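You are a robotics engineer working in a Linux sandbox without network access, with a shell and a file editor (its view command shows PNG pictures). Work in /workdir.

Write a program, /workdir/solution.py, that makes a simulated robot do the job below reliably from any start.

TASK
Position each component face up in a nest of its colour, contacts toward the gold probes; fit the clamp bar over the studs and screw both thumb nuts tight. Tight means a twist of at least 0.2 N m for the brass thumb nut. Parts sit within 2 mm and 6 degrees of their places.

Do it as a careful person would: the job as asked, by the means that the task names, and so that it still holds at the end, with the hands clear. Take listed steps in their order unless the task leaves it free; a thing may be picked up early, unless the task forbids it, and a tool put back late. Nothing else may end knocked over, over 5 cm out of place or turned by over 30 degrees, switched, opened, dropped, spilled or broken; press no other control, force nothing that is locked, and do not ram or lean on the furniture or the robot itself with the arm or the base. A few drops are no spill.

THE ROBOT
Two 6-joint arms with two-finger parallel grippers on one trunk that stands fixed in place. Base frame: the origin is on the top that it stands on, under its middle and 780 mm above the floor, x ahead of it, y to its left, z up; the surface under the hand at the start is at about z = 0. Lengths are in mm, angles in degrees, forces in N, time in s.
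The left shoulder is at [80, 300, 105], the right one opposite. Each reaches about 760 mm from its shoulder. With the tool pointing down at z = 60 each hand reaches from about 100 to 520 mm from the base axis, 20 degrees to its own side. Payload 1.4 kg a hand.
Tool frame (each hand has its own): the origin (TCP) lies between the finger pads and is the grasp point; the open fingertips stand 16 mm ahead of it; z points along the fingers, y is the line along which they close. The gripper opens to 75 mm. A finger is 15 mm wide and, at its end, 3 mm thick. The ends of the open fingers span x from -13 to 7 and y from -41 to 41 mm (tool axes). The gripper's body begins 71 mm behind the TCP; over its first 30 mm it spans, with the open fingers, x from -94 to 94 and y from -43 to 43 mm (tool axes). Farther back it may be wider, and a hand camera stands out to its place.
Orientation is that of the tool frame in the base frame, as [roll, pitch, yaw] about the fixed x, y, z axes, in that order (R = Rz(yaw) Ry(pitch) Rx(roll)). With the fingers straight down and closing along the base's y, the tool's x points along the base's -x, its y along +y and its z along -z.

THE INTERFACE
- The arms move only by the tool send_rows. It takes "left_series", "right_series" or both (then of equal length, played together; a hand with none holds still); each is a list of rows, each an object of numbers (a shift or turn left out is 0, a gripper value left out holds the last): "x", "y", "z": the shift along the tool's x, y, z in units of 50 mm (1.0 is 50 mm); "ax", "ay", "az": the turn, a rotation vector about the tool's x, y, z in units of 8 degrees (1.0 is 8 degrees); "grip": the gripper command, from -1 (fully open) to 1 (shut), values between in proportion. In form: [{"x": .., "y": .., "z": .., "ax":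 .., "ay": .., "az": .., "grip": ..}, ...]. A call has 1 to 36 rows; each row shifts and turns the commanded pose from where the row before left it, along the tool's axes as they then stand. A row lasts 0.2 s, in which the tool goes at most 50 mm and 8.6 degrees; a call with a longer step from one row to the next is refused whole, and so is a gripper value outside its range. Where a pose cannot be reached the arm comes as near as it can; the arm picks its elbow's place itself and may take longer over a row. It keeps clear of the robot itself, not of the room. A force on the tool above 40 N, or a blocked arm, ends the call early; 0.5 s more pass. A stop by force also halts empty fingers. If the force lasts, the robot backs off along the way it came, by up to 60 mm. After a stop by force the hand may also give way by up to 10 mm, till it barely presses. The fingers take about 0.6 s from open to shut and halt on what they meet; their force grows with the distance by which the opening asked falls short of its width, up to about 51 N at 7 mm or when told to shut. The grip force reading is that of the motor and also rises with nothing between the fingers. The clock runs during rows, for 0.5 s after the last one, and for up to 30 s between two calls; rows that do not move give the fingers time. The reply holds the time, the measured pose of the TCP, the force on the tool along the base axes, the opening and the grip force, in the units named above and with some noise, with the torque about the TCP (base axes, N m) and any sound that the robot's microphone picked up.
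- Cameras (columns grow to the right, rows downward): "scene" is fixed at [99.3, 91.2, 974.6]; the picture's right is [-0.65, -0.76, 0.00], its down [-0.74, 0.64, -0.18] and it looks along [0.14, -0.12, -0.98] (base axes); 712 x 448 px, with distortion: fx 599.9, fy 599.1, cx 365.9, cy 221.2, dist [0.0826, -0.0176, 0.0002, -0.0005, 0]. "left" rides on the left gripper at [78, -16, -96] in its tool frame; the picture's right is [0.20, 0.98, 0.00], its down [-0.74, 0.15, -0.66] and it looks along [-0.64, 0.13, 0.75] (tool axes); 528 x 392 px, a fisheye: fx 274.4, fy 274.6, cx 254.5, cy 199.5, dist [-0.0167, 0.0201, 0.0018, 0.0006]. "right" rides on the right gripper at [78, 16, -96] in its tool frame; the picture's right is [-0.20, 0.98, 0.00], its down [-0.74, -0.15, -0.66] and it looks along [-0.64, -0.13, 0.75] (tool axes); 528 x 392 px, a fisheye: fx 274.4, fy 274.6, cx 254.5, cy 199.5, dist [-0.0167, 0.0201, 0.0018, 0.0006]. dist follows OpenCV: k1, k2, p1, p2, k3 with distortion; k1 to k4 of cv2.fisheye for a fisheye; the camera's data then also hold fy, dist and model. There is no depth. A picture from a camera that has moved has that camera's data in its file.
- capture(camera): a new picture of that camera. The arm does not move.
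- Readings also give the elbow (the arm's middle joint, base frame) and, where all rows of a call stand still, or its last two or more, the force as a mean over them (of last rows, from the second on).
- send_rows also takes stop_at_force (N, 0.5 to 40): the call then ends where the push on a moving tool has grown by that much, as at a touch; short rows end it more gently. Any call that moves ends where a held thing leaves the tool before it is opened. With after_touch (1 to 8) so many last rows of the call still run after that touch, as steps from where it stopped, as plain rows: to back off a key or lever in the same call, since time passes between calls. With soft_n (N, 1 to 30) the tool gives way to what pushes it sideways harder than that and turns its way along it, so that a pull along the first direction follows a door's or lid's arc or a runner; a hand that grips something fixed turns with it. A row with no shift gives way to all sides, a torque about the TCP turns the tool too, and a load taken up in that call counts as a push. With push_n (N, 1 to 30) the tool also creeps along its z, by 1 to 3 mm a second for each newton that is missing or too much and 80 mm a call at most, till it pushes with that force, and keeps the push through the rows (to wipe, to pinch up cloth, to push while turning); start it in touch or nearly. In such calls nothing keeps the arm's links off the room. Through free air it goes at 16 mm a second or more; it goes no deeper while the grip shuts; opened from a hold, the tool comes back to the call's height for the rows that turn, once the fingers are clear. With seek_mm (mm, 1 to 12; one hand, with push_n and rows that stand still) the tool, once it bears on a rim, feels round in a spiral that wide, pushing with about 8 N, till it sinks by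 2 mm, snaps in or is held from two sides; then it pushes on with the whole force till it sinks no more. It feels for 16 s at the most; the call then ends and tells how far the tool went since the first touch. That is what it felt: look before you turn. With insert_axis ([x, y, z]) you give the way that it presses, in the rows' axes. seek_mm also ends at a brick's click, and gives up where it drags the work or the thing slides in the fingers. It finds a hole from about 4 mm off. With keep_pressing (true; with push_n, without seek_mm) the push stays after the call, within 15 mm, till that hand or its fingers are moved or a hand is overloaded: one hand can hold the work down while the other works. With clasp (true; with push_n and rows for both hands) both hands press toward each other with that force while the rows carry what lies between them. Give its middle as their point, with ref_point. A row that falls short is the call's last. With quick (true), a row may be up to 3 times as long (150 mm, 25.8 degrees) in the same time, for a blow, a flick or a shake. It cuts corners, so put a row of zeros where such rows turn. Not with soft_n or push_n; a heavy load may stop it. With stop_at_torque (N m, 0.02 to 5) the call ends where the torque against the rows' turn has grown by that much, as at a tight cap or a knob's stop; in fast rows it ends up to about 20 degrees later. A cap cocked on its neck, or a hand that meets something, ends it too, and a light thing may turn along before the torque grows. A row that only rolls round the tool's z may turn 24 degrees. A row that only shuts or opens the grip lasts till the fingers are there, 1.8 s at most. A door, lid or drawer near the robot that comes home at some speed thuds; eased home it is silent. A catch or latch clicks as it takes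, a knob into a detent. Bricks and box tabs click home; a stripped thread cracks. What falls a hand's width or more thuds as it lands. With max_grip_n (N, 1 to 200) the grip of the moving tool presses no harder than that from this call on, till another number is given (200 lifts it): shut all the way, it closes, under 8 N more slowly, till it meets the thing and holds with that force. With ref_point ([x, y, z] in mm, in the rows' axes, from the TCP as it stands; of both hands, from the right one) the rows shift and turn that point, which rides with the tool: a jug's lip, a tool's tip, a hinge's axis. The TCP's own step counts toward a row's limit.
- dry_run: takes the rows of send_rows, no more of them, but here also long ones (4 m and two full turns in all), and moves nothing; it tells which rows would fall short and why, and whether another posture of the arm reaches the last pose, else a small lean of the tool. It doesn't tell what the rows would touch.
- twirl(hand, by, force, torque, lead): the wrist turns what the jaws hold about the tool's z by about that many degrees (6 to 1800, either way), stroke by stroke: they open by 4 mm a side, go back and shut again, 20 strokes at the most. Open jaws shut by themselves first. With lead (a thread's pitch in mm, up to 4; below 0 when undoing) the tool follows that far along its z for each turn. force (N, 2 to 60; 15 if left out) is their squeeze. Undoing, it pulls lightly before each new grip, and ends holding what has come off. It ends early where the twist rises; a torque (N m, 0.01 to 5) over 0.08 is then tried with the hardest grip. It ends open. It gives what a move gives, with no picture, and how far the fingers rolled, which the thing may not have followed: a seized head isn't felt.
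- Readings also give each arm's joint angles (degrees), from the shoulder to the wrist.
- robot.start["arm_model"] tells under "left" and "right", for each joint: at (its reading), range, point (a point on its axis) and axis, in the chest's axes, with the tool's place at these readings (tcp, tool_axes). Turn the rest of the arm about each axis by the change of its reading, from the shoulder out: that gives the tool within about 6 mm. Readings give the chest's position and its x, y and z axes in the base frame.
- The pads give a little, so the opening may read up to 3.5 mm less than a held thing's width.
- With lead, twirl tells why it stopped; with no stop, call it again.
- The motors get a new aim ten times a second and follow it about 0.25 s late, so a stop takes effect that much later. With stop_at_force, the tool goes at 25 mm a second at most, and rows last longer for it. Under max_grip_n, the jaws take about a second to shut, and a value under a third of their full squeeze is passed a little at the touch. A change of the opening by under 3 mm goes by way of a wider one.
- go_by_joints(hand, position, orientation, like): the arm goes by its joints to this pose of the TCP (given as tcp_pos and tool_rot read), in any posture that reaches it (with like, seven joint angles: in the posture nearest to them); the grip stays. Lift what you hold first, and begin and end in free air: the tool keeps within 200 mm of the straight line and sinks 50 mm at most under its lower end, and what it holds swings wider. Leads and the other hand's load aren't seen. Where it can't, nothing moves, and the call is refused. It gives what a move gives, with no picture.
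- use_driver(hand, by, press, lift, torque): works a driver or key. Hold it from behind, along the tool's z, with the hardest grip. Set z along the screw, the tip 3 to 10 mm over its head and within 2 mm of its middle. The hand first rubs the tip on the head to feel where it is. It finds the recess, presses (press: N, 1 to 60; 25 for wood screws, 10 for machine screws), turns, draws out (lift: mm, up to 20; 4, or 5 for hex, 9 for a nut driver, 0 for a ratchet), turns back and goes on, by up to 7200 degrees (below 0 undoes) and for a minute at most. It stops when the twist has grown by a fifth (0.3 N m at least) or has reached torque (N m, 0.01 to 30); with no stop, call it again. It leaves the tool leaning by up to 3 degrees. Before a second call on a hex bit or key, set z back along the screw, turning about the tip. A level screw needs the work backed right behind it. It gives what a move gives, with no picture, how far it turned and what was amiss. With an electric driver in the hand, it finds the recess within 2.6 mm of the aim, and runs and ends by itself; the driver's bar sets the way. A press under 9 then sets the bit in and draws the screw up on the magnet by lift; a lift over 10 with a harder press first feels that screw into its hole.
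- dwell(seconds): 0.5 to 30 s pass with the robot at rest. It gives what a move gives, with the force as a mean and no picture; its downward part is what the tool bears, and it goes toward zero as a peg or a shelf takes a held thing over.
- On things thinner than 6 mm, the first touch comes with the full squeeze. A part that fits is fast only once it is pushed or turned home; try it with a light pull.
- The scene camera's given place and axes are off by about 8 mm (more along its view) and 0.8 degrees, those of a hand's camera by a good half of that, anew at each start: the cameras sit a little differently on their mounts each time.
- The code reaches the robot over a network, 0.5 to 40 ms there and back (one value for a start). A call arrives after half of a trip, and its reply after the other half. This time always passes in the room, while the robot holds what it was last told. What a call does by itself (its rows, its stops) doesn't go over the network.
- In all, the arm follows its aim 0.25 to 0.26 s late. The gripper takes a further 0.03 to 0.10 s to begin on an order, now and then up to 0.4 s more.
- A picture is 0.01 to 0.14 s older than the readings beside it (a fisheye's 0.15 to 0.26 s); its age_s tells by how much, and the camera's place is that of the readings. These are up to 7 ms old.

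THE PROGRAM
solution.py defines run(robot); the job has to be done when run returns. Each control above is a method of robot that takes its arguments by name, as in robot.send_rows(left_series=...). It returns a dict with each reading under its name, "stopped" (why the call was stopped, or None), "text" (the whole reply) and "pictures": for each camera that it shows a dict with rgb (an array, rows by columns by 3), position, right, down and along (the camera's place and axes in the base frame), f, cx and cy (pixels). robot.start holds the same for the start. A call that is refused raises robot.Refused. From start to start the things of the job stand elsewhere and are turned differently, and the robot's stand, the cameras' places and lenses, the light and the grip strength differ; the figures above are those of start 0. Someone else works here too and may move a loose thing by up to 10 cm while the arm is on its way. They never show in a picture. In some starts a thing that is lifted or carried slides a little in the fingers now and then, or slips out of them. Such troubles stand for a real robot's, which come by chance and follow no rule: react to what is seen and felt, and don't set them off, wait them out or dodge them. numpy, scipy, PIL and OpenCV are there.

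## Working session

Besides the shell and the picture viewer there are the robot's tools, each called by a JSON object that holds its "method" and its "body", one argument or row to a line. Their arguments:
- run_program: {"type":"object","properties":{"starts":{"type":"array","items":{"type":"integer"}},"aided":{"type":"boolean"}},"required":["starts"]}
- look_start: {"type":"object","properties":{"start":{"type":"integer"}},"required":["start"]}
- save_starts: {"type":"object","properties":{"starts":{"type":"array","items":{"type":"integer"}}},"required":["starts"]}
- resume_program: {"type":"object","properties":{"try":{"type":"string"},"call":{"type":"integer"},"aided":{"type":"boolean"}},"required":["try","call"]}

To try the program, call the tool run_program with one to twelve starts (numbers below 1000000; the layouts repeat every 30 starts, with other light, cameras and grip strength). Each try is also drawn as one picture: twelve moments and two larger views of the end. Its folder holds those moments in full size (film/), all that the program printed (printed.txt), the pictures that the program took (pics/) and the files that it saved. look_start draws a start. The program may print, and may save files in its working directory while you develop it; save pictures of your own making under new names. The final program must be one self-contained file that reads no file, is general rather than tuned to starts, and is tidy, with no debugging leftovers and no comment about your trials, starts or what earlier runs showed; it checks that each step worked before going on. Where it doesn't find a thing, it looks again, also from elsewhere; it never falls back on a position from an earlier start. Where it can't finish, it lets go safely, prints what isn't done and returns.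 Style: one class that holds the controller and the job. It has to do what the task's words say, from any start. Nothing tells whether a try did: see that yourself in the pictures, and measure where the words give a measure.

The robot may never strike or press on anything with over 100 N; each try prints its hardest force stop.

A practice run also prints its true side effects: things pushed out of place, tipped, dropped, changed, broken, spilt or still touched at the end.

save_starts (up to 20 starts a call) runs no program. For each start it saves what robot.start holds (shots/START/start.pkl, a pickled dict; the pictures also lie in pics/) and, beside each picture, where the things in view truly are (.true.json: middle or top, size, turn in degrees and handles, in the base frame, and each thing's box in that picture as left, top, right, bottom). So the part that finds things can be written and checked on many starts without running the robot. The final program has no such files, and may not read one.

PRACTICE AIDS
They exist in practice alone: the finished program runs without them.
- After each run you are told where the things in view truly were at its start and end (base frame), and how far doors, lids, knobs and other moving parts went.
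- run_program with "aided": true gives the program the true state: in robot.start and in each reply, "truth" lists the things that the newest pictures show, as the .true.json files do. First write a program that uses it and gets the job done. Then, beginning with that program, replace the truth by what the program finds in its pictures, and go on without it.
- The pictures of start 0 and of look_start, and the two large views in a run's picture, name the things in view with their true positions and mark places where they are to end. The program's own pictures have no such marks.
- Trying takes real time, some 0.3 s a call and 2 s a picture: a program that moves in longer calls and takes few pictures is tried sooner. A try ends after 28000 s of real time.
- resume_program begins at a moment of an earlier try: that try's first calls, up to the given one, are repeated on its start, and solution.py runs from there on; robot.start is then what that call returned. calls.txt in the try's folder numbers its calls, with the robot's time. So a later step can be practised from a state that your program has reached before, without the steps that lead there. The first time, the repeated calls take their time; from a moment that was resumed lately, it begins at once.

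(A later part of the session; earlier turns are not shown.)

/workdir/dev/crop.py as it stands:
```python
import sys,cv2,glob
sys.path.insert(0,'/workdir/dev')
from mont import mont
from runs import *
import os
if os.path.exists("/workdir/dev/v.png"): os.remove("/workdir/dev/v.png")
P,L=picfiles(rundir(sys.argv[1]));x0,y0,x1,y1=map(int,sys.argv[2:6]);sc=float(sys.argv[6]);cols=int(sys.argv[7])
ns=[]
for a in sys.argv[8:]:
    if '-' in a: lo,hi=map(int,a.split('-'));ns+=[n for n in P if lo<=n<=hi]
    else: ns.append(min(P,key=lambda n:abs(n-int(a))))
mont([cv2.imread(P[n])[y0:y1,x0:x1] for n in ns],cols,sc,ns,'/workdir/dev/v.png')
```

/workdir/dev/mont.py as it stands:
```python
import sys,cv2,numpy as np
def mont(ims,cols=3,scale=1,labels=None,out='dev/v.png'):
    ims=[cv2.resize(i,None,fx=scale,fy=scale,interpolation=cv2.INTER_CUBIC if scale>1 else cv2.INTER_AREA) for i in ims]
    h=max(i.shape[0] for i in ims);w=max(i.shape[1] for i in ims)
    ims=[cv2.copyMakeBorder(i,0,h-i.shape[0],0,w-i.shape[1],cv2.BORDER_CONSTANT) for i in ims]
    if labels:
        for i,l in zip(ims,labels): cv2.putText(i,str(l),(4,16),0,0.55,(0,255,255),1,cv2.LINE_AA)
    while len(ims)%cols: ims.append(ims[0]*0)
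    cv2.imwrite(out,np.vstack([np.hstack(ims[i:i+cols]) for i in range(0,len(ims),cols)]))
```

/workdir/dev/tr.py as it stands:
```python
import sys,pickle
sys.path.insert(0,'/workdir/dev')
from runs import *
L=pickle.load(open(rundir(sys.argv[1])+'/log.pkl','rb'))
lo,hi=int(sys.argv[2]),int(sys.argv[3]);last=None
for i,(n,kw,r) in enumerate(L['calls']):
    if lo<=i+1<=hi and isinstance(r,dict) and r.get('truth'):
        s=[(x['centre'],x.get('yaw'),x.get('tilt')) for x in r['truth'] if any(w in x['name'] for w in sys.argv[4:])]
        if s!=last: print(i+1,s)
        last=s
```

View /workdir/dev/v.png

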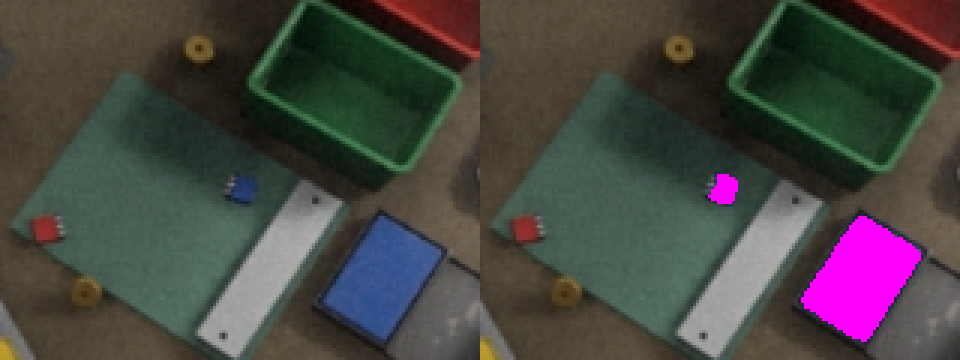

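```bash
cd /workdir; python3 dev/tr.py 046_start54 290 949 "yellow component" | tail -n 8 | cut -c1-170; W=130 dev/lg 046_start54 293 330 "SYNC\|plan\| dry\|settle\|bins" | head -n 26; python3 dev/crop.py 046_start54 0 0 528 392 1 2 298 310 850 858
```

```text
430 [([294.0, 71.0, 7.0], 82.0, 164), ([229.0, 2.0, 39.0], 177.0, 2)]
431 [([294.0, 71.0, 7.0], 82.0, 164), ([230.0, 3.0, 32.0], 176.0, 2)]
434 [([294.0, 71.0, 7.0], 82.0, 164), ([226.0, 9.0, 39.0], 176.0, 1)]
437 [([294.0, 71.0, 7.0], 82.0, 164), ([225.0, 9.0, 39.0], 176.0, 1)]
440 [([294.0, 71.0, 7.0], 82.0, 164), ([226.0, 8.0, 38.0], 176.0, 1)]
441 [([294.0, 71.0, 7.0], 82.0, 164), ([225.0, 10.0, 32.0], 177.0, 1)]
442 [([294.0, 71.0, 7.0], 82.0, 164), ([225.0, 10.0, 30.0], 177.0, 1)]
445 [([294.0, 71.0, 7.0], 82.0, 164), ([225.0, 11.0, 29.0], 176.0, 0)]
[293 339]   width 23.2 21.6
[296 345] STOP stopped in row 15 (left hand): the held thing left the tool; the commanded pose is now the measured one []
[299 347] TROUBLE seating a yellow component it is not in the fingers
[302 353] scene [177.29  51.72   0.     0.     0.    -4.99]
[302 353] FIT yellow component
[307 360]   lookout [288.05  79.61  71.57] left
[307 360]    cand [219.12  40.05  28.3    0.37 -11.94 -90.96] 0.92
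[307 360]    cand [220.76  42.58  28.62  -1.3   -1.21 -78.49] 0.9
[307 360]    cand [179.29  73.79  30.61  -1.75  -8.15  92.7 ] 0.71
[311 364]   lookout [218.84  41.46  30.5 ] left
[311 364]    cand [217.32  41.1   41.7    5.5   -2.57 -89.47] 0.87
[311 364]    cand [177.56  72.43  31.37 -11.63 -15.45  96.97] 0.65
[311 364]    cand [179.64  69.97  27.06 -12.28 -19.78  94.42] 0.63
[314 364]   chosen ('l', 0, 0, 0, 0, 0, 21, 0.02, (7, 0.14), 20, 36)
[318 370]   pick 2 [220.72  40.38  42.87   5.28  -2.6  -88.82] 0.89
[321 373]   pick 3 [223.11  45.23  41.3    4.13  -1.99 -92.11] 0.87
[324 375]   pick 3 [224.19  48.74  40.4    4.21  -1.87 -95.42] 0.86
[328 380]   width 0.0 42.0
[329 382] TROUBLE seating a yellow component it is not in the fingers
```

View /workdir/dev/v.png

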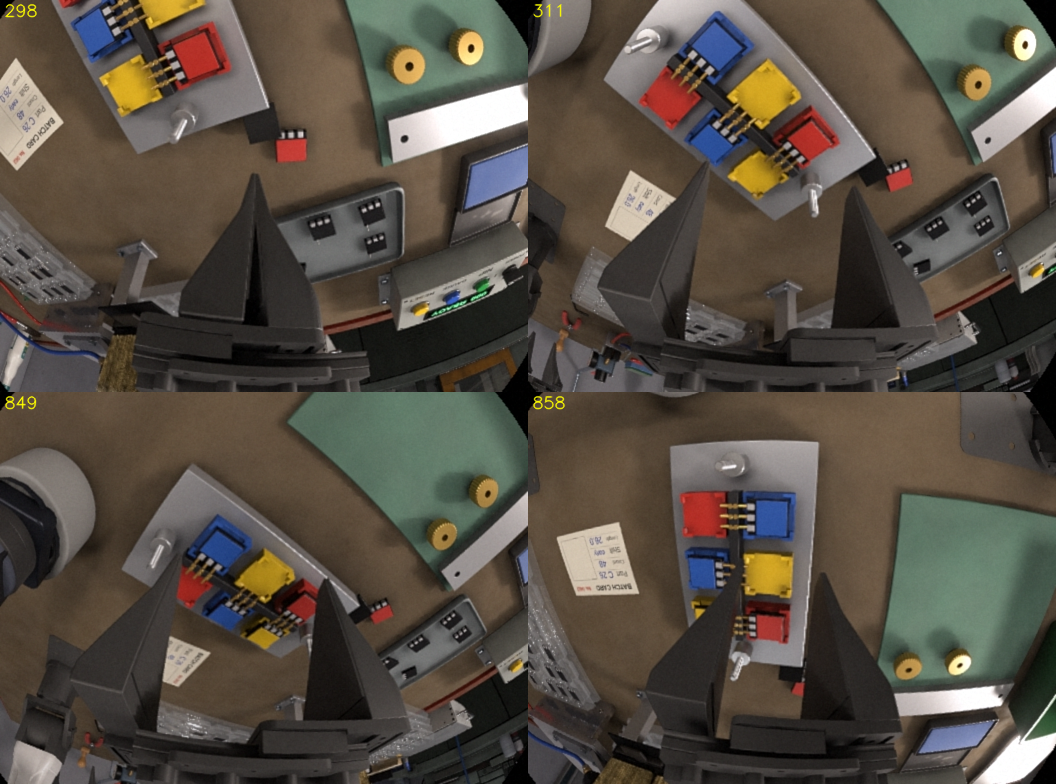

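```bash
cd /workdir; wc -l src/*.py; cat src/d_job.py | sed -n 1,420p
```

```text
  450 src/a_base.py
  289 src/b_parts.py
  113 src/c_arm.py
  913 src/d_job.py
 1765 total


# -------------------------------------------------------------------------------- the job

CLEAR = 74.0                                # fingers and load travel above this height
NEAREST = 155.0                             # and no nearer than this to the arm's base
MOST_LEAN, STEEP_LEAN = 24.0, 36.0          # of the tool near the table; steep to right a fallen nut
MOST_LEAD = np.array([7, 7, 10, 2.5, 2.5, 2.5])     # of the commanded pose over a blocked tool
SNUG, TIGHT, FIRM = 0.16, 0.29, 0.4         # twists as read, in N m, with room for the joints' friction
BODY_TOUCH = 0.5                            # a tilting torque, in N m, that no touch at the fingertips gives
LEVELS = (2.0, 19.0, 31.0, 43.0, 55.0)      # at which a loose part may lie: on the table, on the fixture
ATTEMPTS = 8
SLACKS = (6.0, 8.0, 3.0, 0.0)               # room that the tool must have around a pose, attempt by attempt
# For each kind of part: the height of the fingertips above its underside, the quality of a fit
# that counts as seeing it, how far above its place it meets the guides or studs, and the heights
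# above its place below which it is pressed in turn.
GRIP_HEIGHT = {"component": 0.7, "bar": 2.5, "nut": 7.5}
SURE = {"component": 0.85, "bar": 0.55, "nut": 0.85}
ENTRY = {"component": GUIDE_TOP - NEST_FLOOR, "bar": STUD_TOP - COLLAR_TOP,
         "nut": STUD_TOP - COLLAR_TOP - SIZE["bar"][2]}
STAGES = {"component": [1.3], "bar": [21.0, 12.0, 2.0], "nut": [10.0]}
FACE = {"component": LABEL_TOP, "nut": 14.0}        # how high on a small part lies what the camera sees


def lean_limit(tilt):
    """How far the tool may lean in taking up or setting down a part that is tilted so far."""
    return STEEP_LEAN if abs(tilt) > 52 else MOST_LEAN


class Job:
    """Drives the arms, one at a time, through the whole job."""

    def __init__(self, robot):
        self.robot = robot
        self.reading = robot.start
        self.arms = [make_arm(robot.start, hand) for hand in ("left", "right")]
        self.scene = None                   # the latest view of the scene camera
        self.ground = None                  # the table's colour
        self.fixture = None
        self.seen = None                    # the fixture as the hand that holds a part last saw it
        self.colours = []                   # of the nests
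        self.misses = []                    # the tool poses at which a pick or a fit failed
        self.held = None                    # the part in the hand
        self.fitted = []                    # the parts that are in their places
        self.verdicts = {}                  # whether an arm could go to a tool pose
        self.slack = SLACKS[0]

    # ---- moving

    def read(self, name):
        return self.reading[f"{self.arm.hand}_{name}"]

    def tool(self):
        """The true pose of the tool at work."""
        return true_pose(posture(self.arm, read_pose(self.reading, self.arm.hand)), self.arm.errors)

    def yaw(self):
        return yaw_of(self.tool() @ pose(ry=180))

    def rows(self, poses, stride, turn=8.4):
        """Rows that lead the commanded pose through these nominal poses."""
        rows, start = [], self.arm.command
        for end in poses:
            whole = unpose(inv(start) @ end)
            count = int(max(norm(whole[:3]) / stride, norm(whole[3:]) / turn)) + 1
            way = [between(start, end, share) for share in np.linspace(0, 1, count + 1)]
            for before, after in zip(way, way[1:]):
                step = unpose(inv(before) @ after) / [50, 50, 50, 8, 8, 8]
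                rows.append(dict(zip(("x", "y", "z", "ax", "ay", "az"), step.round(7).tolist())))
            start = end
        return rows

    def play(self, poses, stride=30.0, opening=None, **options):
        """Go through nominal poses and come to rest. Tells whether nothing cut that short."""
        arm = self.arm
        rows = self.rows(list(poses) + [poses[-1]], stride)
        if opening is not None:
            rows[0]["grip"] = float(np.clip(1 - 2 * opening / FULL_OPENING, -1, 1))
        arm.command, arm.parked = poses[-1], False
        for first in range(0, len(rows), 36):
            self.reading = self.robot.send_rows(**{arm.hand + "_series": rows[first:first + 36]}, **options)
            if self.reading["stopped"] or "out of reach" in self.reading["text"]:
                log("STOP", self.reading["stopped"], [l for l in self.reading["text"].split("\n") if "reach" in l])  # dev
                arm.command = read_pose(self.reading, arm.hand)
                return False
        return True

    def jaws(self, opening, **options):
        self.play([self.arm.command], opening=opening, **options)

    def move(self, goal, **options):
        """Move the tool straight to a true pose."""
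        return self.play([nominal_pose(self.arm, goal)], **options)

    def nudge(self, goal, gain=1.0, **options):
        """Shift the commanded pose by what the tool still lacks to a true pose."""
        now, wanted = read_pose(self.reading, self.arm.hand), nominal_pose(self.arm, goal)
        lead = unpose(inv(wanted) @ self.arm.command @ inv(now) @ between(now, wanted, gain))
        return self.play([wanted @ pose(*np.clip(lead, -MOST_LEAD, MOST_LEAD))], **options)

    def settle(self, goal, within):
        """Work against the joints' friction until the tool stands at a true pose."""
        for _ in range(3):
            miss = unpose(inv(goal) @ self.tool())
            log("   settle", miss)  # dev
            if np.all(np.abs(miss) < within):
                break
            self.nudge(goal, 0.7)

    def hover(self, tool, clear=CLEAR):
        """The pose above a tool pose at which fingers and load are clear, leaning if reach needs it."""
        points = np.concatenate(finger_solids(FULL_OPENING))
        if self.held:
            points = np.r_[points, apply(self.held.in_hand, corners(SIZE[self.held.kind]))]
        outward, across = pose(rz=bearing(self.arm, tool[:3, 3]))[:3, :2].T
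        for lean in range(0, 46, 3):
            above = turn_about(tool[:3, 3], across, -lean) @ tool
            above[:3, 3] += outward * max(0.0, NEAREST - distance(self.arm, tool[:3, 3]))
            above[2, 3] += max(0.0, clear - apply(above, points)[:, 2].min())
            if reach_margin(self.arm, above) > 2:
                return above
        raise Trouble("a place is out of reach")

    def keep_step(self):
        """In free air: if the commanded pose has strayed from the tool, set it to where the tool is."""
        here = read_pose(self.reading, self.arm.hand)
        if norm(unpose(inv(here) @ self.arm.command) / [3, 3, 4, 1, 1, 1]) > 1:
            log("   SYNC", unpose(inv(here) @ self.arm.command))  # dev
            with contextlib.suppress(self.robot.Refused):
                self.reading = self.robot.go_by_joints(hand=self.arm.hand, position=list(self.read("tcp_pos")),
                                                       orientation=list(self.read("tool_rot")))
                self.arm.command = here

    def rise(self):
        """Lift the hand clear of everything."""
        now = self.tool()
        above = self.hover(now)
        if above[2, 3] > now[2, 3] + 4:
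            upright = pose(z=min(25.0, above[2, 3] - now[2, 3])) @ now
            way = [upright, above] if reach_margin(self.arm, upright) > 1 else [above]
            self.play([nominal_pose(self.arm, frame) for frame in way], stride=20.0)
        self.keep_step()

    def route(self, goal):
        """Nominal poses along which all joints turn evenly to a true pose."""
        start, end = (inverse(self.arm, frame)[0] for frame in (self.arm.command, nominal_pose(self.arm, goal)))
        count = int(np.abs(end - start).max() / 16) + 1
        return [forward(self.arm, joints)[0] for joints in np.linspace(start, end, count + 1)[1:]]

    def can_go(self, tool, arm=None):
        """Whether an arm keeps clear of the robot on its way down to a true pose, and around it.

        For the arm that is not at work, only what was refused before is ruled out.
        """
        arm = arm or self.arm
        key = (arm.hand, self.slack, tool.round(1).tobytes())
        if arm is self.arm:
            self.verdicts[key] = False
            with contextlib.suppress(Trouble):
                around = [pose(*shift) @ tool for shift in self.slack * (circle(6) - UP / 2)]
                way = self.route(self.hover(tool)) + [nominal_pose(arm, frame) for frame in [tool] + around]
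                reply = self.robot.dry_run(**{arm.hand + "_series": self.rows(way, 500, 60)})
                if "fall short" in reply["text"]: log("   dry", reply["text"][-150:])  # dev
                self.verdicts[key] = "fall short" not in reply["text"]
        return self.verdicts.get(key, True)

    def swing(self, yaw):
        """Draw the arm in and turn it to a bearing, but no farther toward the trunk than it is safe to."""
        base = self.arm.points[0]
        yaw = max(yaw, -50) if base[1] > 0 else min(yaw, 50)
        self.play(self.route(pose(*base[:2], rz=yaw) @ pointing_down(190, 0, 125)), 45.0)

    def travel(self, tool, clear=CLEAR, opening=FULL_OPENING):
        """Go to the hover pose above a tool pose; an empty hand opens on the way."""
        if self.arm.parked:
            self.swing(bearing(self.arm, tool[:3, 3]))
        self.rise()
        way = self.route(self.hover(tool, clear))
        return self.play(way) if self.held else self.play(way, 45.0, opening)

    def park(self):
        self.rise()
        self.swing(bearing(self.arm, self.tool()[:3, 3]))
        self.swing(75 * np.sign(self.arm.points[0, 1]))
        self.arm.parked = True

    def use(self, arm):
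        """Hand the work over to an arm, with the other one out of its way."""
        if arm is not self.arm and not self.arm.parked:
            self.park()
        self.arm = arm
        if not arm.calibrated:
            self.calibrate()

    # ---- looking

    def look(self):
        """A view of the hand's camera, without the fingers. Pictures lag, so the arm rests first."""
        self.reading = self.robot.dwell(seconds=0.5)
        arm, tool = self.arm, self.tool()
        picture = self.robot.capture(camera=arm.hand)["pictures"][arm.hand]
        view = make_view(picture, tool @ arm.mount, arm.balance)
        return masked(view, [apply(tool, solid) for solid in finger_solids(self.read("gripper_width"))], 2)

    def look_down_on(self, spot, turn=0.0):
        """A view of a spot, from the hand that is best placed for it."""
        self.use(min(self.arms, key=lambda arm: max(distance(arm, spot), 465) - (arm is self.arm)))
        above = pointing_down(min(distance(self.arm, spot) - 20, 450), 0, spot[2], turn)
        self.travel(pose(*self.arm.points[0, :2], rz=bearing(self.arm, spot)) @ above)
        return self.look()

    def look_at_scene(self):
        """Park both arms, take a new view of the scene camera and see where the fixture stands."""
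        at_work = self.arm
        for self.arm in sorted(self.arms, key=lambda arm: arm is not at_work):
            if not self.arm.parked:
                self.park()
        self.arm = at_work
        picture = self.robot.capture(camera="scene")["pictures"]["scene"]
        view = make_view(picture, given_pose(picture))
        spotted = spot_fixture(view, self.fixture, any(part.kind == "bar" for part in self.fitted))
        log("scene", None if spotted is None else unpose(spotted))  # dev
        if spotted is not None and (self.fixture is None or norm(unpose(inv(self.fixture) @ spotted)) > 6):
            self.fixture = spotted
        if self.fixture is None:
            raise Trouble("the fixture was not found")
        self.scene = make_view(picture, view.pose, white_balance(view, self.fixture))
        near_table = pixels(view, plane_grid(80, 250, 10) + [130, 0, 0])
        self.ground = np.median(sample(self.scene.rgb, near_table), (0, 1))
        self.colours = self.colours or nest_colours(self.scene, self.fixture)
        log("bins", [(b.min(0)[:2].round(), b.max(0)[:2].round()) for b in bin_solids(self.scene)])  # dev

    def fit_fixture(self, view, prior, spread, reaches):
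        loaded = [np.sort(apply(part.place, corners(SIZE[part.kind])), 0)[[0, -1]] for part in self.fitted]
        return fit_outline(view, lambda frame: fixture_outline(view, frame, self.colours, loaded),
                           prior, spread, reaches)

    def calibrate(self):
        """Find the errors of the arm at work and its camera's mount from views of the fixture."""
        arm, shots = self.arm, []
        toward = pose(*arm.points[0, :2], rz=bearing(arm, self.fixture[:3, 3]))
        reach = min(distance(arm, self.fixture[:3, 3]), 420.0)
        for short, yaw, sideways, forwards in ((0, 95, 0, 0), (90, 80, 0, 0), (0, 45, 12, 0), (70, 10, 0, -12),
                                               (0, -10, 0, 0), (0, -45, -12, 0), (90, -80, 0, 0), (0, -95, 0, 0)):
            over = toward @ pointing_down(max(reach - short, 170.0), 0, 0, yaw)
            self.travel(over @ pose(35, rx=sideways, ry=forwards), 90.0)
            shots.append((posture(arm, read_pose(self.reading, arm.hand)), self.look()))
        mean = {**shots[0][1].lens, "rgb": np.mean([view.lens["rgb"] for _, view in shots], 0)}
        arm.mount, share = fit_mount(make_view(mean, arm.mount), self.read("gripper_width"))
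        log("mount", unpose(arm.mount), share)  # dev
        sightings, balances = [], []
        for stance, view in shots:
            roughs = (align_nests(view, self.fixture @ pose(rz=turn), self.colours) for turn in (-8, 0, 8))
            found, share, count = max((self.fit_fixture(view, rough, [15, 15, 15, 5, 5, 5], (16, 12, 8, 4, 2))
                                       for rough in roughs), key=lambda fit: fit[2])
            log(" cal", unpose(inv(self.fixture) @ found), share, count)  # dev
            if share > 0.75 and count > 60:
                sightings.append((stance, self.fixture @ inv(found) @ view.pose @ inv(arm.mount)))
                balances.append(white_balance(view, found))
        if len(sightings) < 4:
            raise Trouble("the hand's camera did not show the fixture clearly")
        arm.errors, arm.calibrated = fit_errors(sightings), True
        arm.balance = arm.balance * np.median(balances, 0)
        log("errors", arm.hand, len(sightings), arm.errors, np.abs([unpose(inv(b) @ true_pose(a, arm.errors)) for a, b in sightings]).max(0))  # dev
        mark(self, "cal")  # dev

    def seen_fixture(self, view):
        """Where the fixture lies in this view, which makes up for what calibration left over."""
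        if self.held:
            view = masked(view, [apply(self.tool() @ self.held.in_hand, corners(SIZE[self.held.kind]))])
        found, share, _ = self.fit_fixture(view, self.fixture, [2.5, 2.5, 2, 0.5, 0.5, 0.5], (10, 5, 3, 2))
        if share < 0.85:
            moved, better, _ = self.fit_fixture(view, self.fixture, [8, 8, 3, 1, 1, 4], (16, 10, 5, 3, 2))
            log("   wide", round(share, 2), round(better, 2))  # dev
            if better > share + 0.05:
                found, share = moved, better
        log("   fixture", unpose(inv(self.fixture) @ found), round(share, 2), _)  # dev
        if share < 0.6:
            raise Trouble("the fixture is not where it was")
        if norm(unpose(inv(self.fixture) @ found)[[0, 1, 5]]) > 5:
            self.fixture = pose(*found[:2, 3], rz=yaw_of(found))
        return found

    def without_lookalikes(self, view, part):
        """For a nut, the view without the other things on the fixture that look like brass."""
        if part.kind != "nut":
            return view
        solids = [corners((NEST[0], 10, 14)) + [x, 29 * np.sign(y), PLATE[2]]
                  for (x, y), colour in zip(NESTS, self.colours) if colour == "yellow"]
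        solids += [apply(other.place, hull_points("nut"))
                   for other in self.fitted if other.kind == "nut" and other is not part]
        return masked(view, [apply(self.fixture, solid) for solid in solids], 2)

    def at_fixture(self, frame, margin=0.0):
        """Whether a pose lies over the fixture's plate or within a margin of it."""
        return np.all(np.abs(apply(inv(self.fixture), frame[:3, 3])[:2]) < PLATE[:2] + margin)

    def visible(self, view, part, hint):
        """The poses of the loose parts like this one in a view of the hand's camera."""
        view, length = self.without_lookalikes(view, part), SIZE[part.kind][0]
        guesses = [hint]
        for height in LEVELS if self.at_fixture(hint, 3 * length) else LEVELS[:1]:
            below = pose(*hint[:2, 3], height, rz=yaw_of(hint))
            guesses += [guess for guess in guess_parts(view, part.kind, part.colour, height) + [below]
                        if height == LEVELS[0] or self.at_fixture(guess, length)]
        fits = [locate(view, part.kind, guess) for guess in guesses if norm((guess - view.pose)[:2, 3]) < 220]
        known, found = [self.fixture @ other.place for other in self.fitted if other.name == part.name], []
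        for frame, quality in sorted(fits, key=lambda pair: -pair[1]):
            if quality > 0.5: log("   cand", unpose(frame), round(quality, 2))  # dev
            spots = pixels(view, [each[:3, 3] for each in [frame] + known + found])
            if quality > SURE[part.kind] and np.all(norm(spots[1:] - spots[0], axis=1) > 18):
                found.append(at_rest(view, part.kind, frame))
        return found

    def lookouts(self, part):
        """Poses worth a look for a part: where it was last, what the scene shows, then everywhere."""
        on_fixture = [self.fixture @ pose(x) for x in (-45, 45)]
        if part.pose is not None:
            yield from [part.pose] + (on_fixture if self.at_fixture(part.pose, 30) else [])
        for fresh in (False, True):
            if fresh:
                self.look_at_scene()
            guesses = [fit_part(self.scene, part.kind, guess, [4, 4, 1, 1, 1, 8])
                       for guess in guess_parts(self.scene, part.kind, part.colour, LEVELS[0])
                       if not self.at_fixture(guess)]
            log("  scene guesses", [(g[:2, 3].round().tolist(), round(float(q), 2)) for g, q in guesses])  # dev
            for guess, quality in sorted(guesses, key=lambda pair: -pair[1]):
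                if quality > (0.3 if fresh else 0.6):
                    yield guess
        yield from on_fixture
        for x, y in itertools.product((330, 180), range(-200, 601, 160)):
            yield pose(x, y)

    def align_scene(self, part):
        """Make the scene camera agree with the hand's around a loose part that both show."""
        for guess in guess_parts(self.scene, part.kind, part.colour, LEVELS[0]):
            shift = (part.pose - guess)[:2, 3]
            if norm(shift) < 15 and not self.at_fixture(guess):
                self.scene.pose = pose(*shift) @ self.scene.pose
                return

    def find(self, part):
        """Look for a loose part of the right kind and colour. Notes its pose and gives a close view."""
        for hint in self.lookouts(part):
            for last in (False, True):
                spot = hint[:3, 3]
                if min(distance(arm, spot) for arm in self.arms) > 520:
                    break
                view = self.look_down_on(spot)
                log("  lookout", spot, self.arm.hand)  # dev
                hint = min(self.visible(view, part, hint), key=lambda frame: norm(frame[:3, 3] - spot), default=None)
                if hint is None:
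                    break
                if last or norm(hint[:3, 3] - spot) < 40:
                    part.pose = hint
                    self.align_scene(part)
                    return view
        raise Trouble("it was not found")

    # ---- planning

    def grasps(self, kind, leans, twists=(0,), shifts=((0, 0),)):
        """The ways to hold a part, each with the tool's pose in the part's frame.

        A twisted grasp or one shifted off centre is for parts that lie too near the robot for any other.
        """
        toward_camera = 15.0 if kind == "bar" else 0.0
        return [Record(yaw=yaw, lean=lean, awkward=abs(twist) * (1 + abs(x) / 7) + abs(x) + abs(y) / 2,
                       dbg=(yaw, lean, twist, x, y),  # dev
                       opening=2 * SIZE[kind][int(yaw % 180 == 0)] + 13 + 0.4 * abs(twist) + 2 * abs(y),
                       tool=pointing_down(0, 0, GRIP_HEIGHT[kind] + 3 + (kind != "nut") * abs(lean) / 12, yaw + twist)
                       @ pose(toward_camera + x, y, ry=lean) @ pose(z=3 - TIP))
                for yaw in range(0, 360, {"component": 90, "bar": 180, "nut": 30}[kind])
                for lean, twist, (x, y) in itertools.product(leans, twists, shifts)]

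    def free_places(self, part):
        return [place for place in part.places
                if all(norm((place - other.place)[:3, 3]) > 1 for other in self.fitted)]

    def missed(self, tool):
        """How often work at about this tool pose has failed."""
        return sum(norm(unpose(inv(miss) @ tool)) < 10 for miss in self.misses)

    def finishes(self, part):
        """The arms and grasps with which a part can be fitted, and the free place for each.

        They are upright ones, unless all of those have failed or are out of reach.
        """
        options = []
        for arm, place, grasp in itertools.product(self.arms, self.free_places(part),
                                                   self.grasps(part.kind, (0, -15, 15))):
            tool = self.fixture @ place @ grasp.tool
            if part.kind == "nut" or grasp.yaw % 180 == 0:
                options.append(Record(arm=arm, place=place, grasp=grasp, tool=tool,
                                      rank=2 * self.missed(tool) + (grasp.lean != 0)))
        for rank in sorted({option.rank for option in options}):
            found = [option for option in options if option.rank == rank]
            for each in found:
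                each.margin = min(20, *(reach_margin(each.arm, pose(z=height) @ each.tool)
                                        for height in (0, ENTRY[part.kind] + 10)))
            found = [each for each in found if each.margin > 3 and self.can_go(each.tool, each.arm)]
            if found:
                return found
        raise Trouble("its place is out of reach")

    def risk_from(self, views):
        """A function that tells how cramped the hand would be at a pose; 0 means plenty of room.

        It counts coming near the bins or the fixture, having the view cut off by a bin, standing low
        in room that no view shows free and, weighted by wary, hanging over big things of unknown height.
        """
        fixture = [corners(PLATE), corners((58, 39, COLLAR_TOP))]
        fixture += [corners((5, 5, STUD_TOP)) + [x, 0, 0] for x in (-STUD_X, STUD_X)]
        fixture += [apply(part.place, hull_points(part.kind)) for part in self.fitted]
        fixture, bins = [apply(self.fixture, solid) for solid in fixture], bin_solids(self.scene)
        low = low_mask(self.scene, self.ground, fixture + bins)
        sights = [(view, bare_mask(view, self.ground) | view.free - masked(view, fixture).free) for view in views]

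        def in_doubt(points):
```

```bash
cd /workdir; cat src/b_parts.py
```

```text
# ---------------------------------------------------------------------------------- parts

def hull_points(kind):
    """Points whose convex hull is the part."""
    if kind != "nut":
        return corners(SIZE[kind])
    return np.concatenate([circle(16) * r + z * UP for r, z in HUB + HEAD])


def at_rest(view, kind, frame):
    """A loose part's fitted pose, made level if it nearly is, and drawn nearer if it is in the table.

    So is any component, whose label looks a little smaller than it is.
    """
    frame = pose(*frame[:3, 3], rz=yaw_of(frame)) if tilt_of(frame) < 4 else frame
    sight = view.pose[:3, 3] - frame[:3, 3]
    sunk = max(2.2 * (kind == "component"), -5.0 - apply(frame, hull_points(kind))[:, 2].min())
    return pose(*sight * sunk / sight[2]) @ frame


def pixels_within(view, rim, share):
    """The pixels inside a rim of world points, or None if less than a share of them show the room."""
    hull = cv2.convexHull(np.round(pixels(view, rim)).astype(np.int32))
    spots = np.argwhere(cv2.fillConvexPoly(np.zeros_like(view.free), hull, 1) & view.free)[:, ::-1]
    return spots if len(spots) > max(80, share * cv2.contourArea(hull)) else None


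def component_pattern(points, blur, eye):
    """The shapes that make up a component's top at these points, each with a colour of its own.

    They are the body, the contacts, the label with its shading, and what lies beyond three sides.
    """
    def band(axis, low, high, wall=0.0, depth=0.0):
        slope = eye[axis] / eye[2]
        low, high = low + min(slope, 0) * wall, high + max(slope, 0) * wall
        at = points[:, axis] - slope * depth
        return (erf((at - low) / blur[:, axis]) - erf((at - high) / blur[:, axis])) / 2

    length, width, height = SIZE["component"]
    x, y = points.T / width
    label = band(0, *LABEL[:2]) * band(1, -LABEL[2], LABEL[2])
    contacts = band(0, *CONTACT[:2]) * sum(band(1, at - CONTACT[2], at + CONTACT[2])
                                           for at in (-CONTACT_PITCH, 0, CONTACT_PITCH))
    along = band(0, -length, length, height, LABEL_TOP - height)
    across = band(1, -width, width, height, LABEL_TOP - height)
    shapes = [np.ones(len(x)), contacts, contacts * y]
    shapes += [label * x ** i * y ** j for i in range(3) for j in range(5 - 2 * i)]
    for beyond, way in ((1 - across) * (y < 0), x), ((1 - across) * (y > 0), x), (across * (1 - along) * (x > 0), y):
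        shapes += [beyond, beyond * way, beyond * way ** 2]
    return np.transpose(shapes)


def component_match(view, around, blur):
    """A function that tells how the pixels near a pose differ from a component at some pose.

    Glints and edges in what lies beyond the component count only up to a limit.
    """
    length, width, _ = SIZE["component"] + blur + 0.5
    rim = [[x, y, LABEL_TOP] for x in (CONTACT[0] + 1.8, length) for y in (-width, width)]
    spots = pixels_within(view, apply(around, rim), 0.6)
    if spots is None:
        return None
    columns, rows = spots.T
    light = cv2.GaussianBlur(view.light, (0, 0), np.sqrt(blur ** 2 - LENS_BLUR ** 2) + 0.01)[rows, columns]
    top = pose(z=LABEL_TOP)
    sight, beside, below = (rays(view, spots + step) for step in ((0, 0), (1, 0), (0, 1)))
    here, beside, below = (on_plane(view, lines, around @ top) for lines in (sight, beside, below))
    widths = np.hypot(beside - here, below - here) * blur * np.sqrt(2)
    eye = apply(inv(around @ top), view.pose[:3, 3])
    limit = np.where(np.abs(here).max(1, keepdims=True) > SIZE["component"][1], blur ** 2 / 2, np.inf)

    def match(frame):
        pattern = component_pattern(on_plane(view, sight, frame @ top), widths, eye)
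        colours = np.linalg.solve(pattern.T @ pattern + 1e-3 * np.eye(pattern.shape[1]), pattern.T @ light)
        return np.clip((light - pattern @ colours) / np.sqrt(light.var(0).mean() + 1e-9), -limit, limit).ravel()

    return match


def contact_contrast(view, frame, shifts=(0, 0, 0)):
    """How much whiter the dullest of a component's contacts shows than the gaps between them.

    With several shifts of the pose, it gives a value for each.
    """
    points = apply(frame, [[np.mean(CONTACT[:2]), y * CONTACT_PITCH, LABEL_TOP] for y in (-1, 0, 1, -0.5, 0.5)])
    white = sample(view.rgb, pixels(view, np.expand_dims(shifts, -2) + points)).min(-1)
    return white[..., :3].min(-1) - white[..., 3:].mean(-1)


def bar_outline():
    """The bar's sides and holes, and a little of its ends, which are easily taken for the plate's."""
    size = SIZE["bar"]
    sides = rectangle(size[2] * UP, size, np.linspace(-0.92, 0.92, 24))[48:]
    ends = rectangle(size[2] * UP, size, np.linspace(-0.8, 0.8, 5))[:10]
    holes = [flat_outline(circle(20) * BAR_HOLE + [x, 0, size[2]], -circle(20), unit(np.ones(3)))
             for x in (-STUD_X, STUD_X)]
    return np.concatenate([sides, ends] + holes)


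def brass_share(view, spots):
    """How much of each pixel is brass, with the blur at its edges unmixed."""
    (left, top), (right, bottom) = spots.min(0), spots.max(0) + 1
    light = view.light[top:bottom, left:right]
    mask = colour_mask(view.rgb[top:bottom, left:right], "brass")
    disc = cv2.getStructuringElement(cv2.MORPH_ELLIPSE, (5, 5))
    inner, outer = cv2.erode(mask, disc), cv2.erode(1 - mask, disc)
    brass, other = (cv2.GaussianBlur(light * region[..., None], (0, 0), 2)
                    / (cv2.GaussianBlur(region * 1.0, (0, 0), 2)[..., None] + 1e-9) for region in (inner, outer))
    share = ((light - other) * (brass - other)).sum(-1) / (((brass - other) ** 2).sum(-1) + 1e-9)
    return np.clip(share, inner, 1 - outer)[spots[:, 1] - top, spots[:, 0] - left]


def nut_match(view, around, blur):
    """A function that tells how the pixels near a pose differ from a nut at some pose."""
    radius, _, top = SIZE["nut"]
    drums = [np.concatenate([circle(32) * r + z * UP for r, z in rims]) for rims in (HUB, HEAD)]
    rim = apply(around, top * 0.6 * UP) + circle(16) @ view.pose[:3, :3].T * (radius + 6)
    spots = pixels_within(view, rim, 0.3)
    if spots is None:
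        return None
    face = pose(z=top * (apply(inv(around), view.pose[:3, 3])[2] > 0))
    seen, ways = brass_share(view, spots), circle(32)[:, :2].T
    middle = norm(on_plane(view, rays(view, spots), around @ face), axis=1) < 2 * HOLE_RADIUS
    if middle.any():
        light = view.light[spots[middle, 1], spots[middle, 0]].mean(-1)
        seen[middle] *= np.clip(1.6 * light / (np.percentile(light, 70) + 1e-6) - 0.4, 0, 1)
    reaches = spots @ ways

    def cover(frame, points):
        outside = (reaches - (pixels(view, apply(frame, points)) @ ways).max(0)).max(1)
        return (1 - erf(outside / blur / np.sqrt(2))) / 2

    def match(frame):
        body = np.maximum(*(cover(frame, drum) for drum in drums))
        return (seen - body * (1 - cover(frame @ face, circle(16) * HOLE_RADIUS))) * 2

    return match


def fit_part(view, kind, prior, spread):
    """A part's pose near prior, and how well the picture bears it out, from 0 to 1."""
    if kind == "bar":
        return fit_outline(view, lambda frame: bar_outline(), prior, spread)[:2]
    found = prior
    for blur, worth in ((2.5, 100), (LENS_BLUR, 1000), (LENS_BLUR, 1000)):
        match = (nut_match if kind == "nut" else component_match)(view, found, blur)
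        if match is None:
            return prior, 0.0
        found = refine(match, found, prior, spread, blur / 8, rounds=5, worth=worth)
    if kind == "component" and view.on_hand and contact_contrast(view, found) < 0.02:
        return found, 0.0
    return found, 1 - np.mean(match(found) ** 2)


def guess_components(view, colour, height):
    """Poses with the label on a patch of its colour, which on the fixture may merge with a nest."""
    guesses, mask = [], colour_mask(view.rgb, colour)
    for blob in blobs(view, colour, height + LABEL_TOP):
        if blob.short < 13 or blob.long > (29 if height < PLATE[2] else 90):
            continue
        play = blob.long // 2 - 8 if blob.long > 29 else 0
        middles = plane_grid(play, play, 1.5).reshape(-1, 3) + [*blob.centre, height]
        if play:
            middles = middles[sample(mask, pixels(view, middles[:, None] + circle(8) * 7 + LABEL_TOP * UP)).all(1)]
        turns = [pose(rz=yaw) @ pose(-np.mean(LABEL[:2])) for yaw in range(0, 360, 5) if len(middles)]
        contrast = np.array([contact_contrast(view, turn, middles) for turn in turns])
        while np.isfinite(contrast).any():
            turn, middle = np.unravel_index(contrast.argmax(), contrast.shape)
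            if not play or contrast.max() > 0.05:
                guesses.append(pose(*middles[middle]) @ turns[turn])
            contrast[:, norm(middles - middles[middle], axis=1) < 15] = -np.inf
    return guesses


def guess_nuts(view, height):
    return [pose(*blob.centre, height) for blob in blobs(view, "brass", height + 13)
            if 17 < blob.short and blob.long < 45]


def guess_bars(view, height):
    """Poses at which two dark spots on plain grey lie as far apart as the bar's holes."""
    grid = plane_grid(300, 550, 1.0) + [300, 150, height + SIZE["bar"][2]]
    spots = pixels(view, grid)
    flat = sample(view.rgb, spots)
    grey = cv2.GaussianBlur(flat.mean(-1), (0, 0), 1.2)
    ring = cv2.circle(np.zeros((17, 17), np.uint8), (8, 8), 8, 1)
    least, most = cv2.erode(grey, ring), cv2.dilate(grey, ring)
    tint = cv2.filter2D(flat, -1, ring / ring.sum())
    depth = (least - grey) / (most + 1e-3) * (tint.min(-1) > 0.72 * tint.max(-1)) * sample(view.free, spots)
    peaks = (depth > 0.12) & (depth == cv2.dilate(depth, np.ones((9, 9))))
    guesses = []
    for a, b in itertools.combinations(grid[peaks], 2):
        if abs(norm(b - a) - 2 * STUD_X) < 9:
            frame = pose(*(a + b)[:2] / 2, height, rz=np.degrees(np.arctan2(b[1] - a[1], b[0] - a[0])))
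            top = sample(view.rgb, pixels(view, apply(frame, plane_grid(64, 12, 4) + 10 * UP)))
            if np.mean(top.min(-1) > 0.72 * top.max(-1)) > 0.9:
                guesses.append(frame)
    return guesses


def guess_parts(view, kind, colour, height):
    """Rough poses of whatever in the picture could be such a part lying at this height."""
    if kind == "component":
        return guess_components(view, colour, height)
    return guess_bars(view, height) if kind == "bar" else guess_nuts(view, height)


def unevenness(view, frame):
    """How far the picture is from showing a smooth top on a nut at this pose; a usual value if edge on."""
    facing = unit(apply(inv(frame), view.pose[:3, 3]))[2]
    if facing < 0.3:
        return 0.025 * (facing > -0.6)
    spots = pixels(view, apply(frame, [circle(24) * radius + SIZE["nut"][2] * UP for radius in (5.5, 7, 8.5, 10)]))
    red = sample(cv2.GaussianBlur(view.rgb[..., 0], (0, 0), 0.7), spots)
    return np.mean(np.abs(np.diff(np.log(red + 0.03), 2, axis=0)) * sample(view.free, spots).all(0))


def lying_nut(view, guess):
    """The pose and quality of a nut that may stand, be tipped over, or lie on its side or its head."""
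    def fit(start, spread=(5, 5, 2, 0.1, 0.1, 0.1)):
        frame, quality = fit_part(view, "nut", guess @ start, spread)
        return frame, quality - unevenness(view, frame)

    found, quality = fit(pose())
    if 0.4 < quality < 0.925:
        others = [fit(pose(z=9, rz=yaw) @ pose(ry=tilt) @ pose(z=-11), (3, 3, 3, 12, 6, 12))
                  for tilt in (47, 90) for yaw in range(0, 360, 60)]
        other, better = max(others + [fit(pose(z=SIZE["nut"][2], ry=180))], key=lambda pair: pair[1])
        if better > quality + 0.02:
            return other @ pose(rz=np.degrees(np.arctan2(other[2, 1], other[2, 0]))), better
    return found, quality


def locate(view, kind, guess):
    """The pose of a loose part from a rough guess, and the quality of that fit."""
    return lying_nut(view, guess) if kind == "nut" else fit_part(view, kind, guess, [5, 5, 3, 8, 8, 10])


def bare_mask(view, ground):
    """The pixels that show nothing but table, whose colour is ground, or plain green mat."""
    smooth = cv2.GaussianBlur(view.rgb, (0, 0), 1.2) + 0.02
    like_table = (norm(unit(smooth) - unit(ground), axis=-1) < 0.09) & (norm(smooth, axis=-1) > 0.28 * norm(ground))
    hue, saturation, _ = cv2.split(cv2.cvtColor(smooth, cv2.COLOR_RGB2HSV))
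    like_mat = (np.abs(hue - 148) < 22) & (np.abs(saturation - 0.3) < 0.15) & (colour_mask(view.rgb, "green") == 0)
    contrast = cv2.morphologyEx(np.log(smooth), cv2.MORPH_GRADIENT, np.ones((3, 3))).max(-1)
    return ((like_table | like_mat) & (contrast < 0.11)).astype(np.uint8) & view.free


def low_mask(view, ground, known):
    """The pixels that show no big thing other than the known solids."""
    things = masked(view, known).free & (1 - bare_mask(view, ground))
    things = cv2.morphologyEx(things, cv2.MORPH_OPEN, cv2.getStructuringElement(cv2.MORPH_ELLIPSE, (7, 7)))
    _, labels, stats, _ = cv2.connectedComponentsWithStats(things)
    things &= stats[labels, cv2.CC_STAT_AREA] > 2500
    return view.free & cv2.erode(1 - things, np.ones((7, 7)))


def wall_angle(view, contour):
    """The yaw along and across which a bin's outline runs, where the picture's border does not cut it."""
    shown = sample(cv2.erode(view.free, np.ones((3, 3))), contour) > 0
    rim = on_plane(view, rays(view, contour), pose(z=BIN[2]))[shown] @ [1, 1j]
    steps = np.angle(rim[14:] - rim[:-14], deg=True)
    return min(range(90), key=lambda angle: np.abs(wrap(4 * (steps - angle))).clip(max=40).sum())


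def bin_solids(view):
    """The bins as boxes, each on the ground that its silhouette covers at both foot and rim.

    What that lacks to a bin's size is added on the camera's side, where shade hides the foot.
    """
    solids = []
    for blob in (each for colour in BIN_COLOURS for each in blobs(view, colour, BIN[2])):
        if blob.short < 45 or blob.long < 80 or blob.fill < 0.45:
            continue
        foot, rim = (cv2.convexHull(on_plane(view, rays(view, blob.contour), pose(z=z)).astype(np.float32))
                     for z in (BIN[2] / 4, BIN[2]))
        area, ground = cv2.intersectConvexConvex(foot, rim)
        if area > 0:
            frame = pose(rz=wall_angle(view, blob.contour))
            ground = ground[:, 0] @ frame[:2, :2]
            sides = np.ptp(ground, 0)
            frame = frame @ pose(*ground.min(0) + sides / 2, rz=90 * (sides[0] < sides[1]))
            size = np.array([max(sides) / 2, min(sides) / 2, BIN[2]])
            lack = np.clip(BIN - size, 0, 11)
            toward = np.sign(apply(inv(frame), view.pose[:3, 3]))
            solids.append(apply(frame, corners(size + lack) + lack * toward))
    return solids
```

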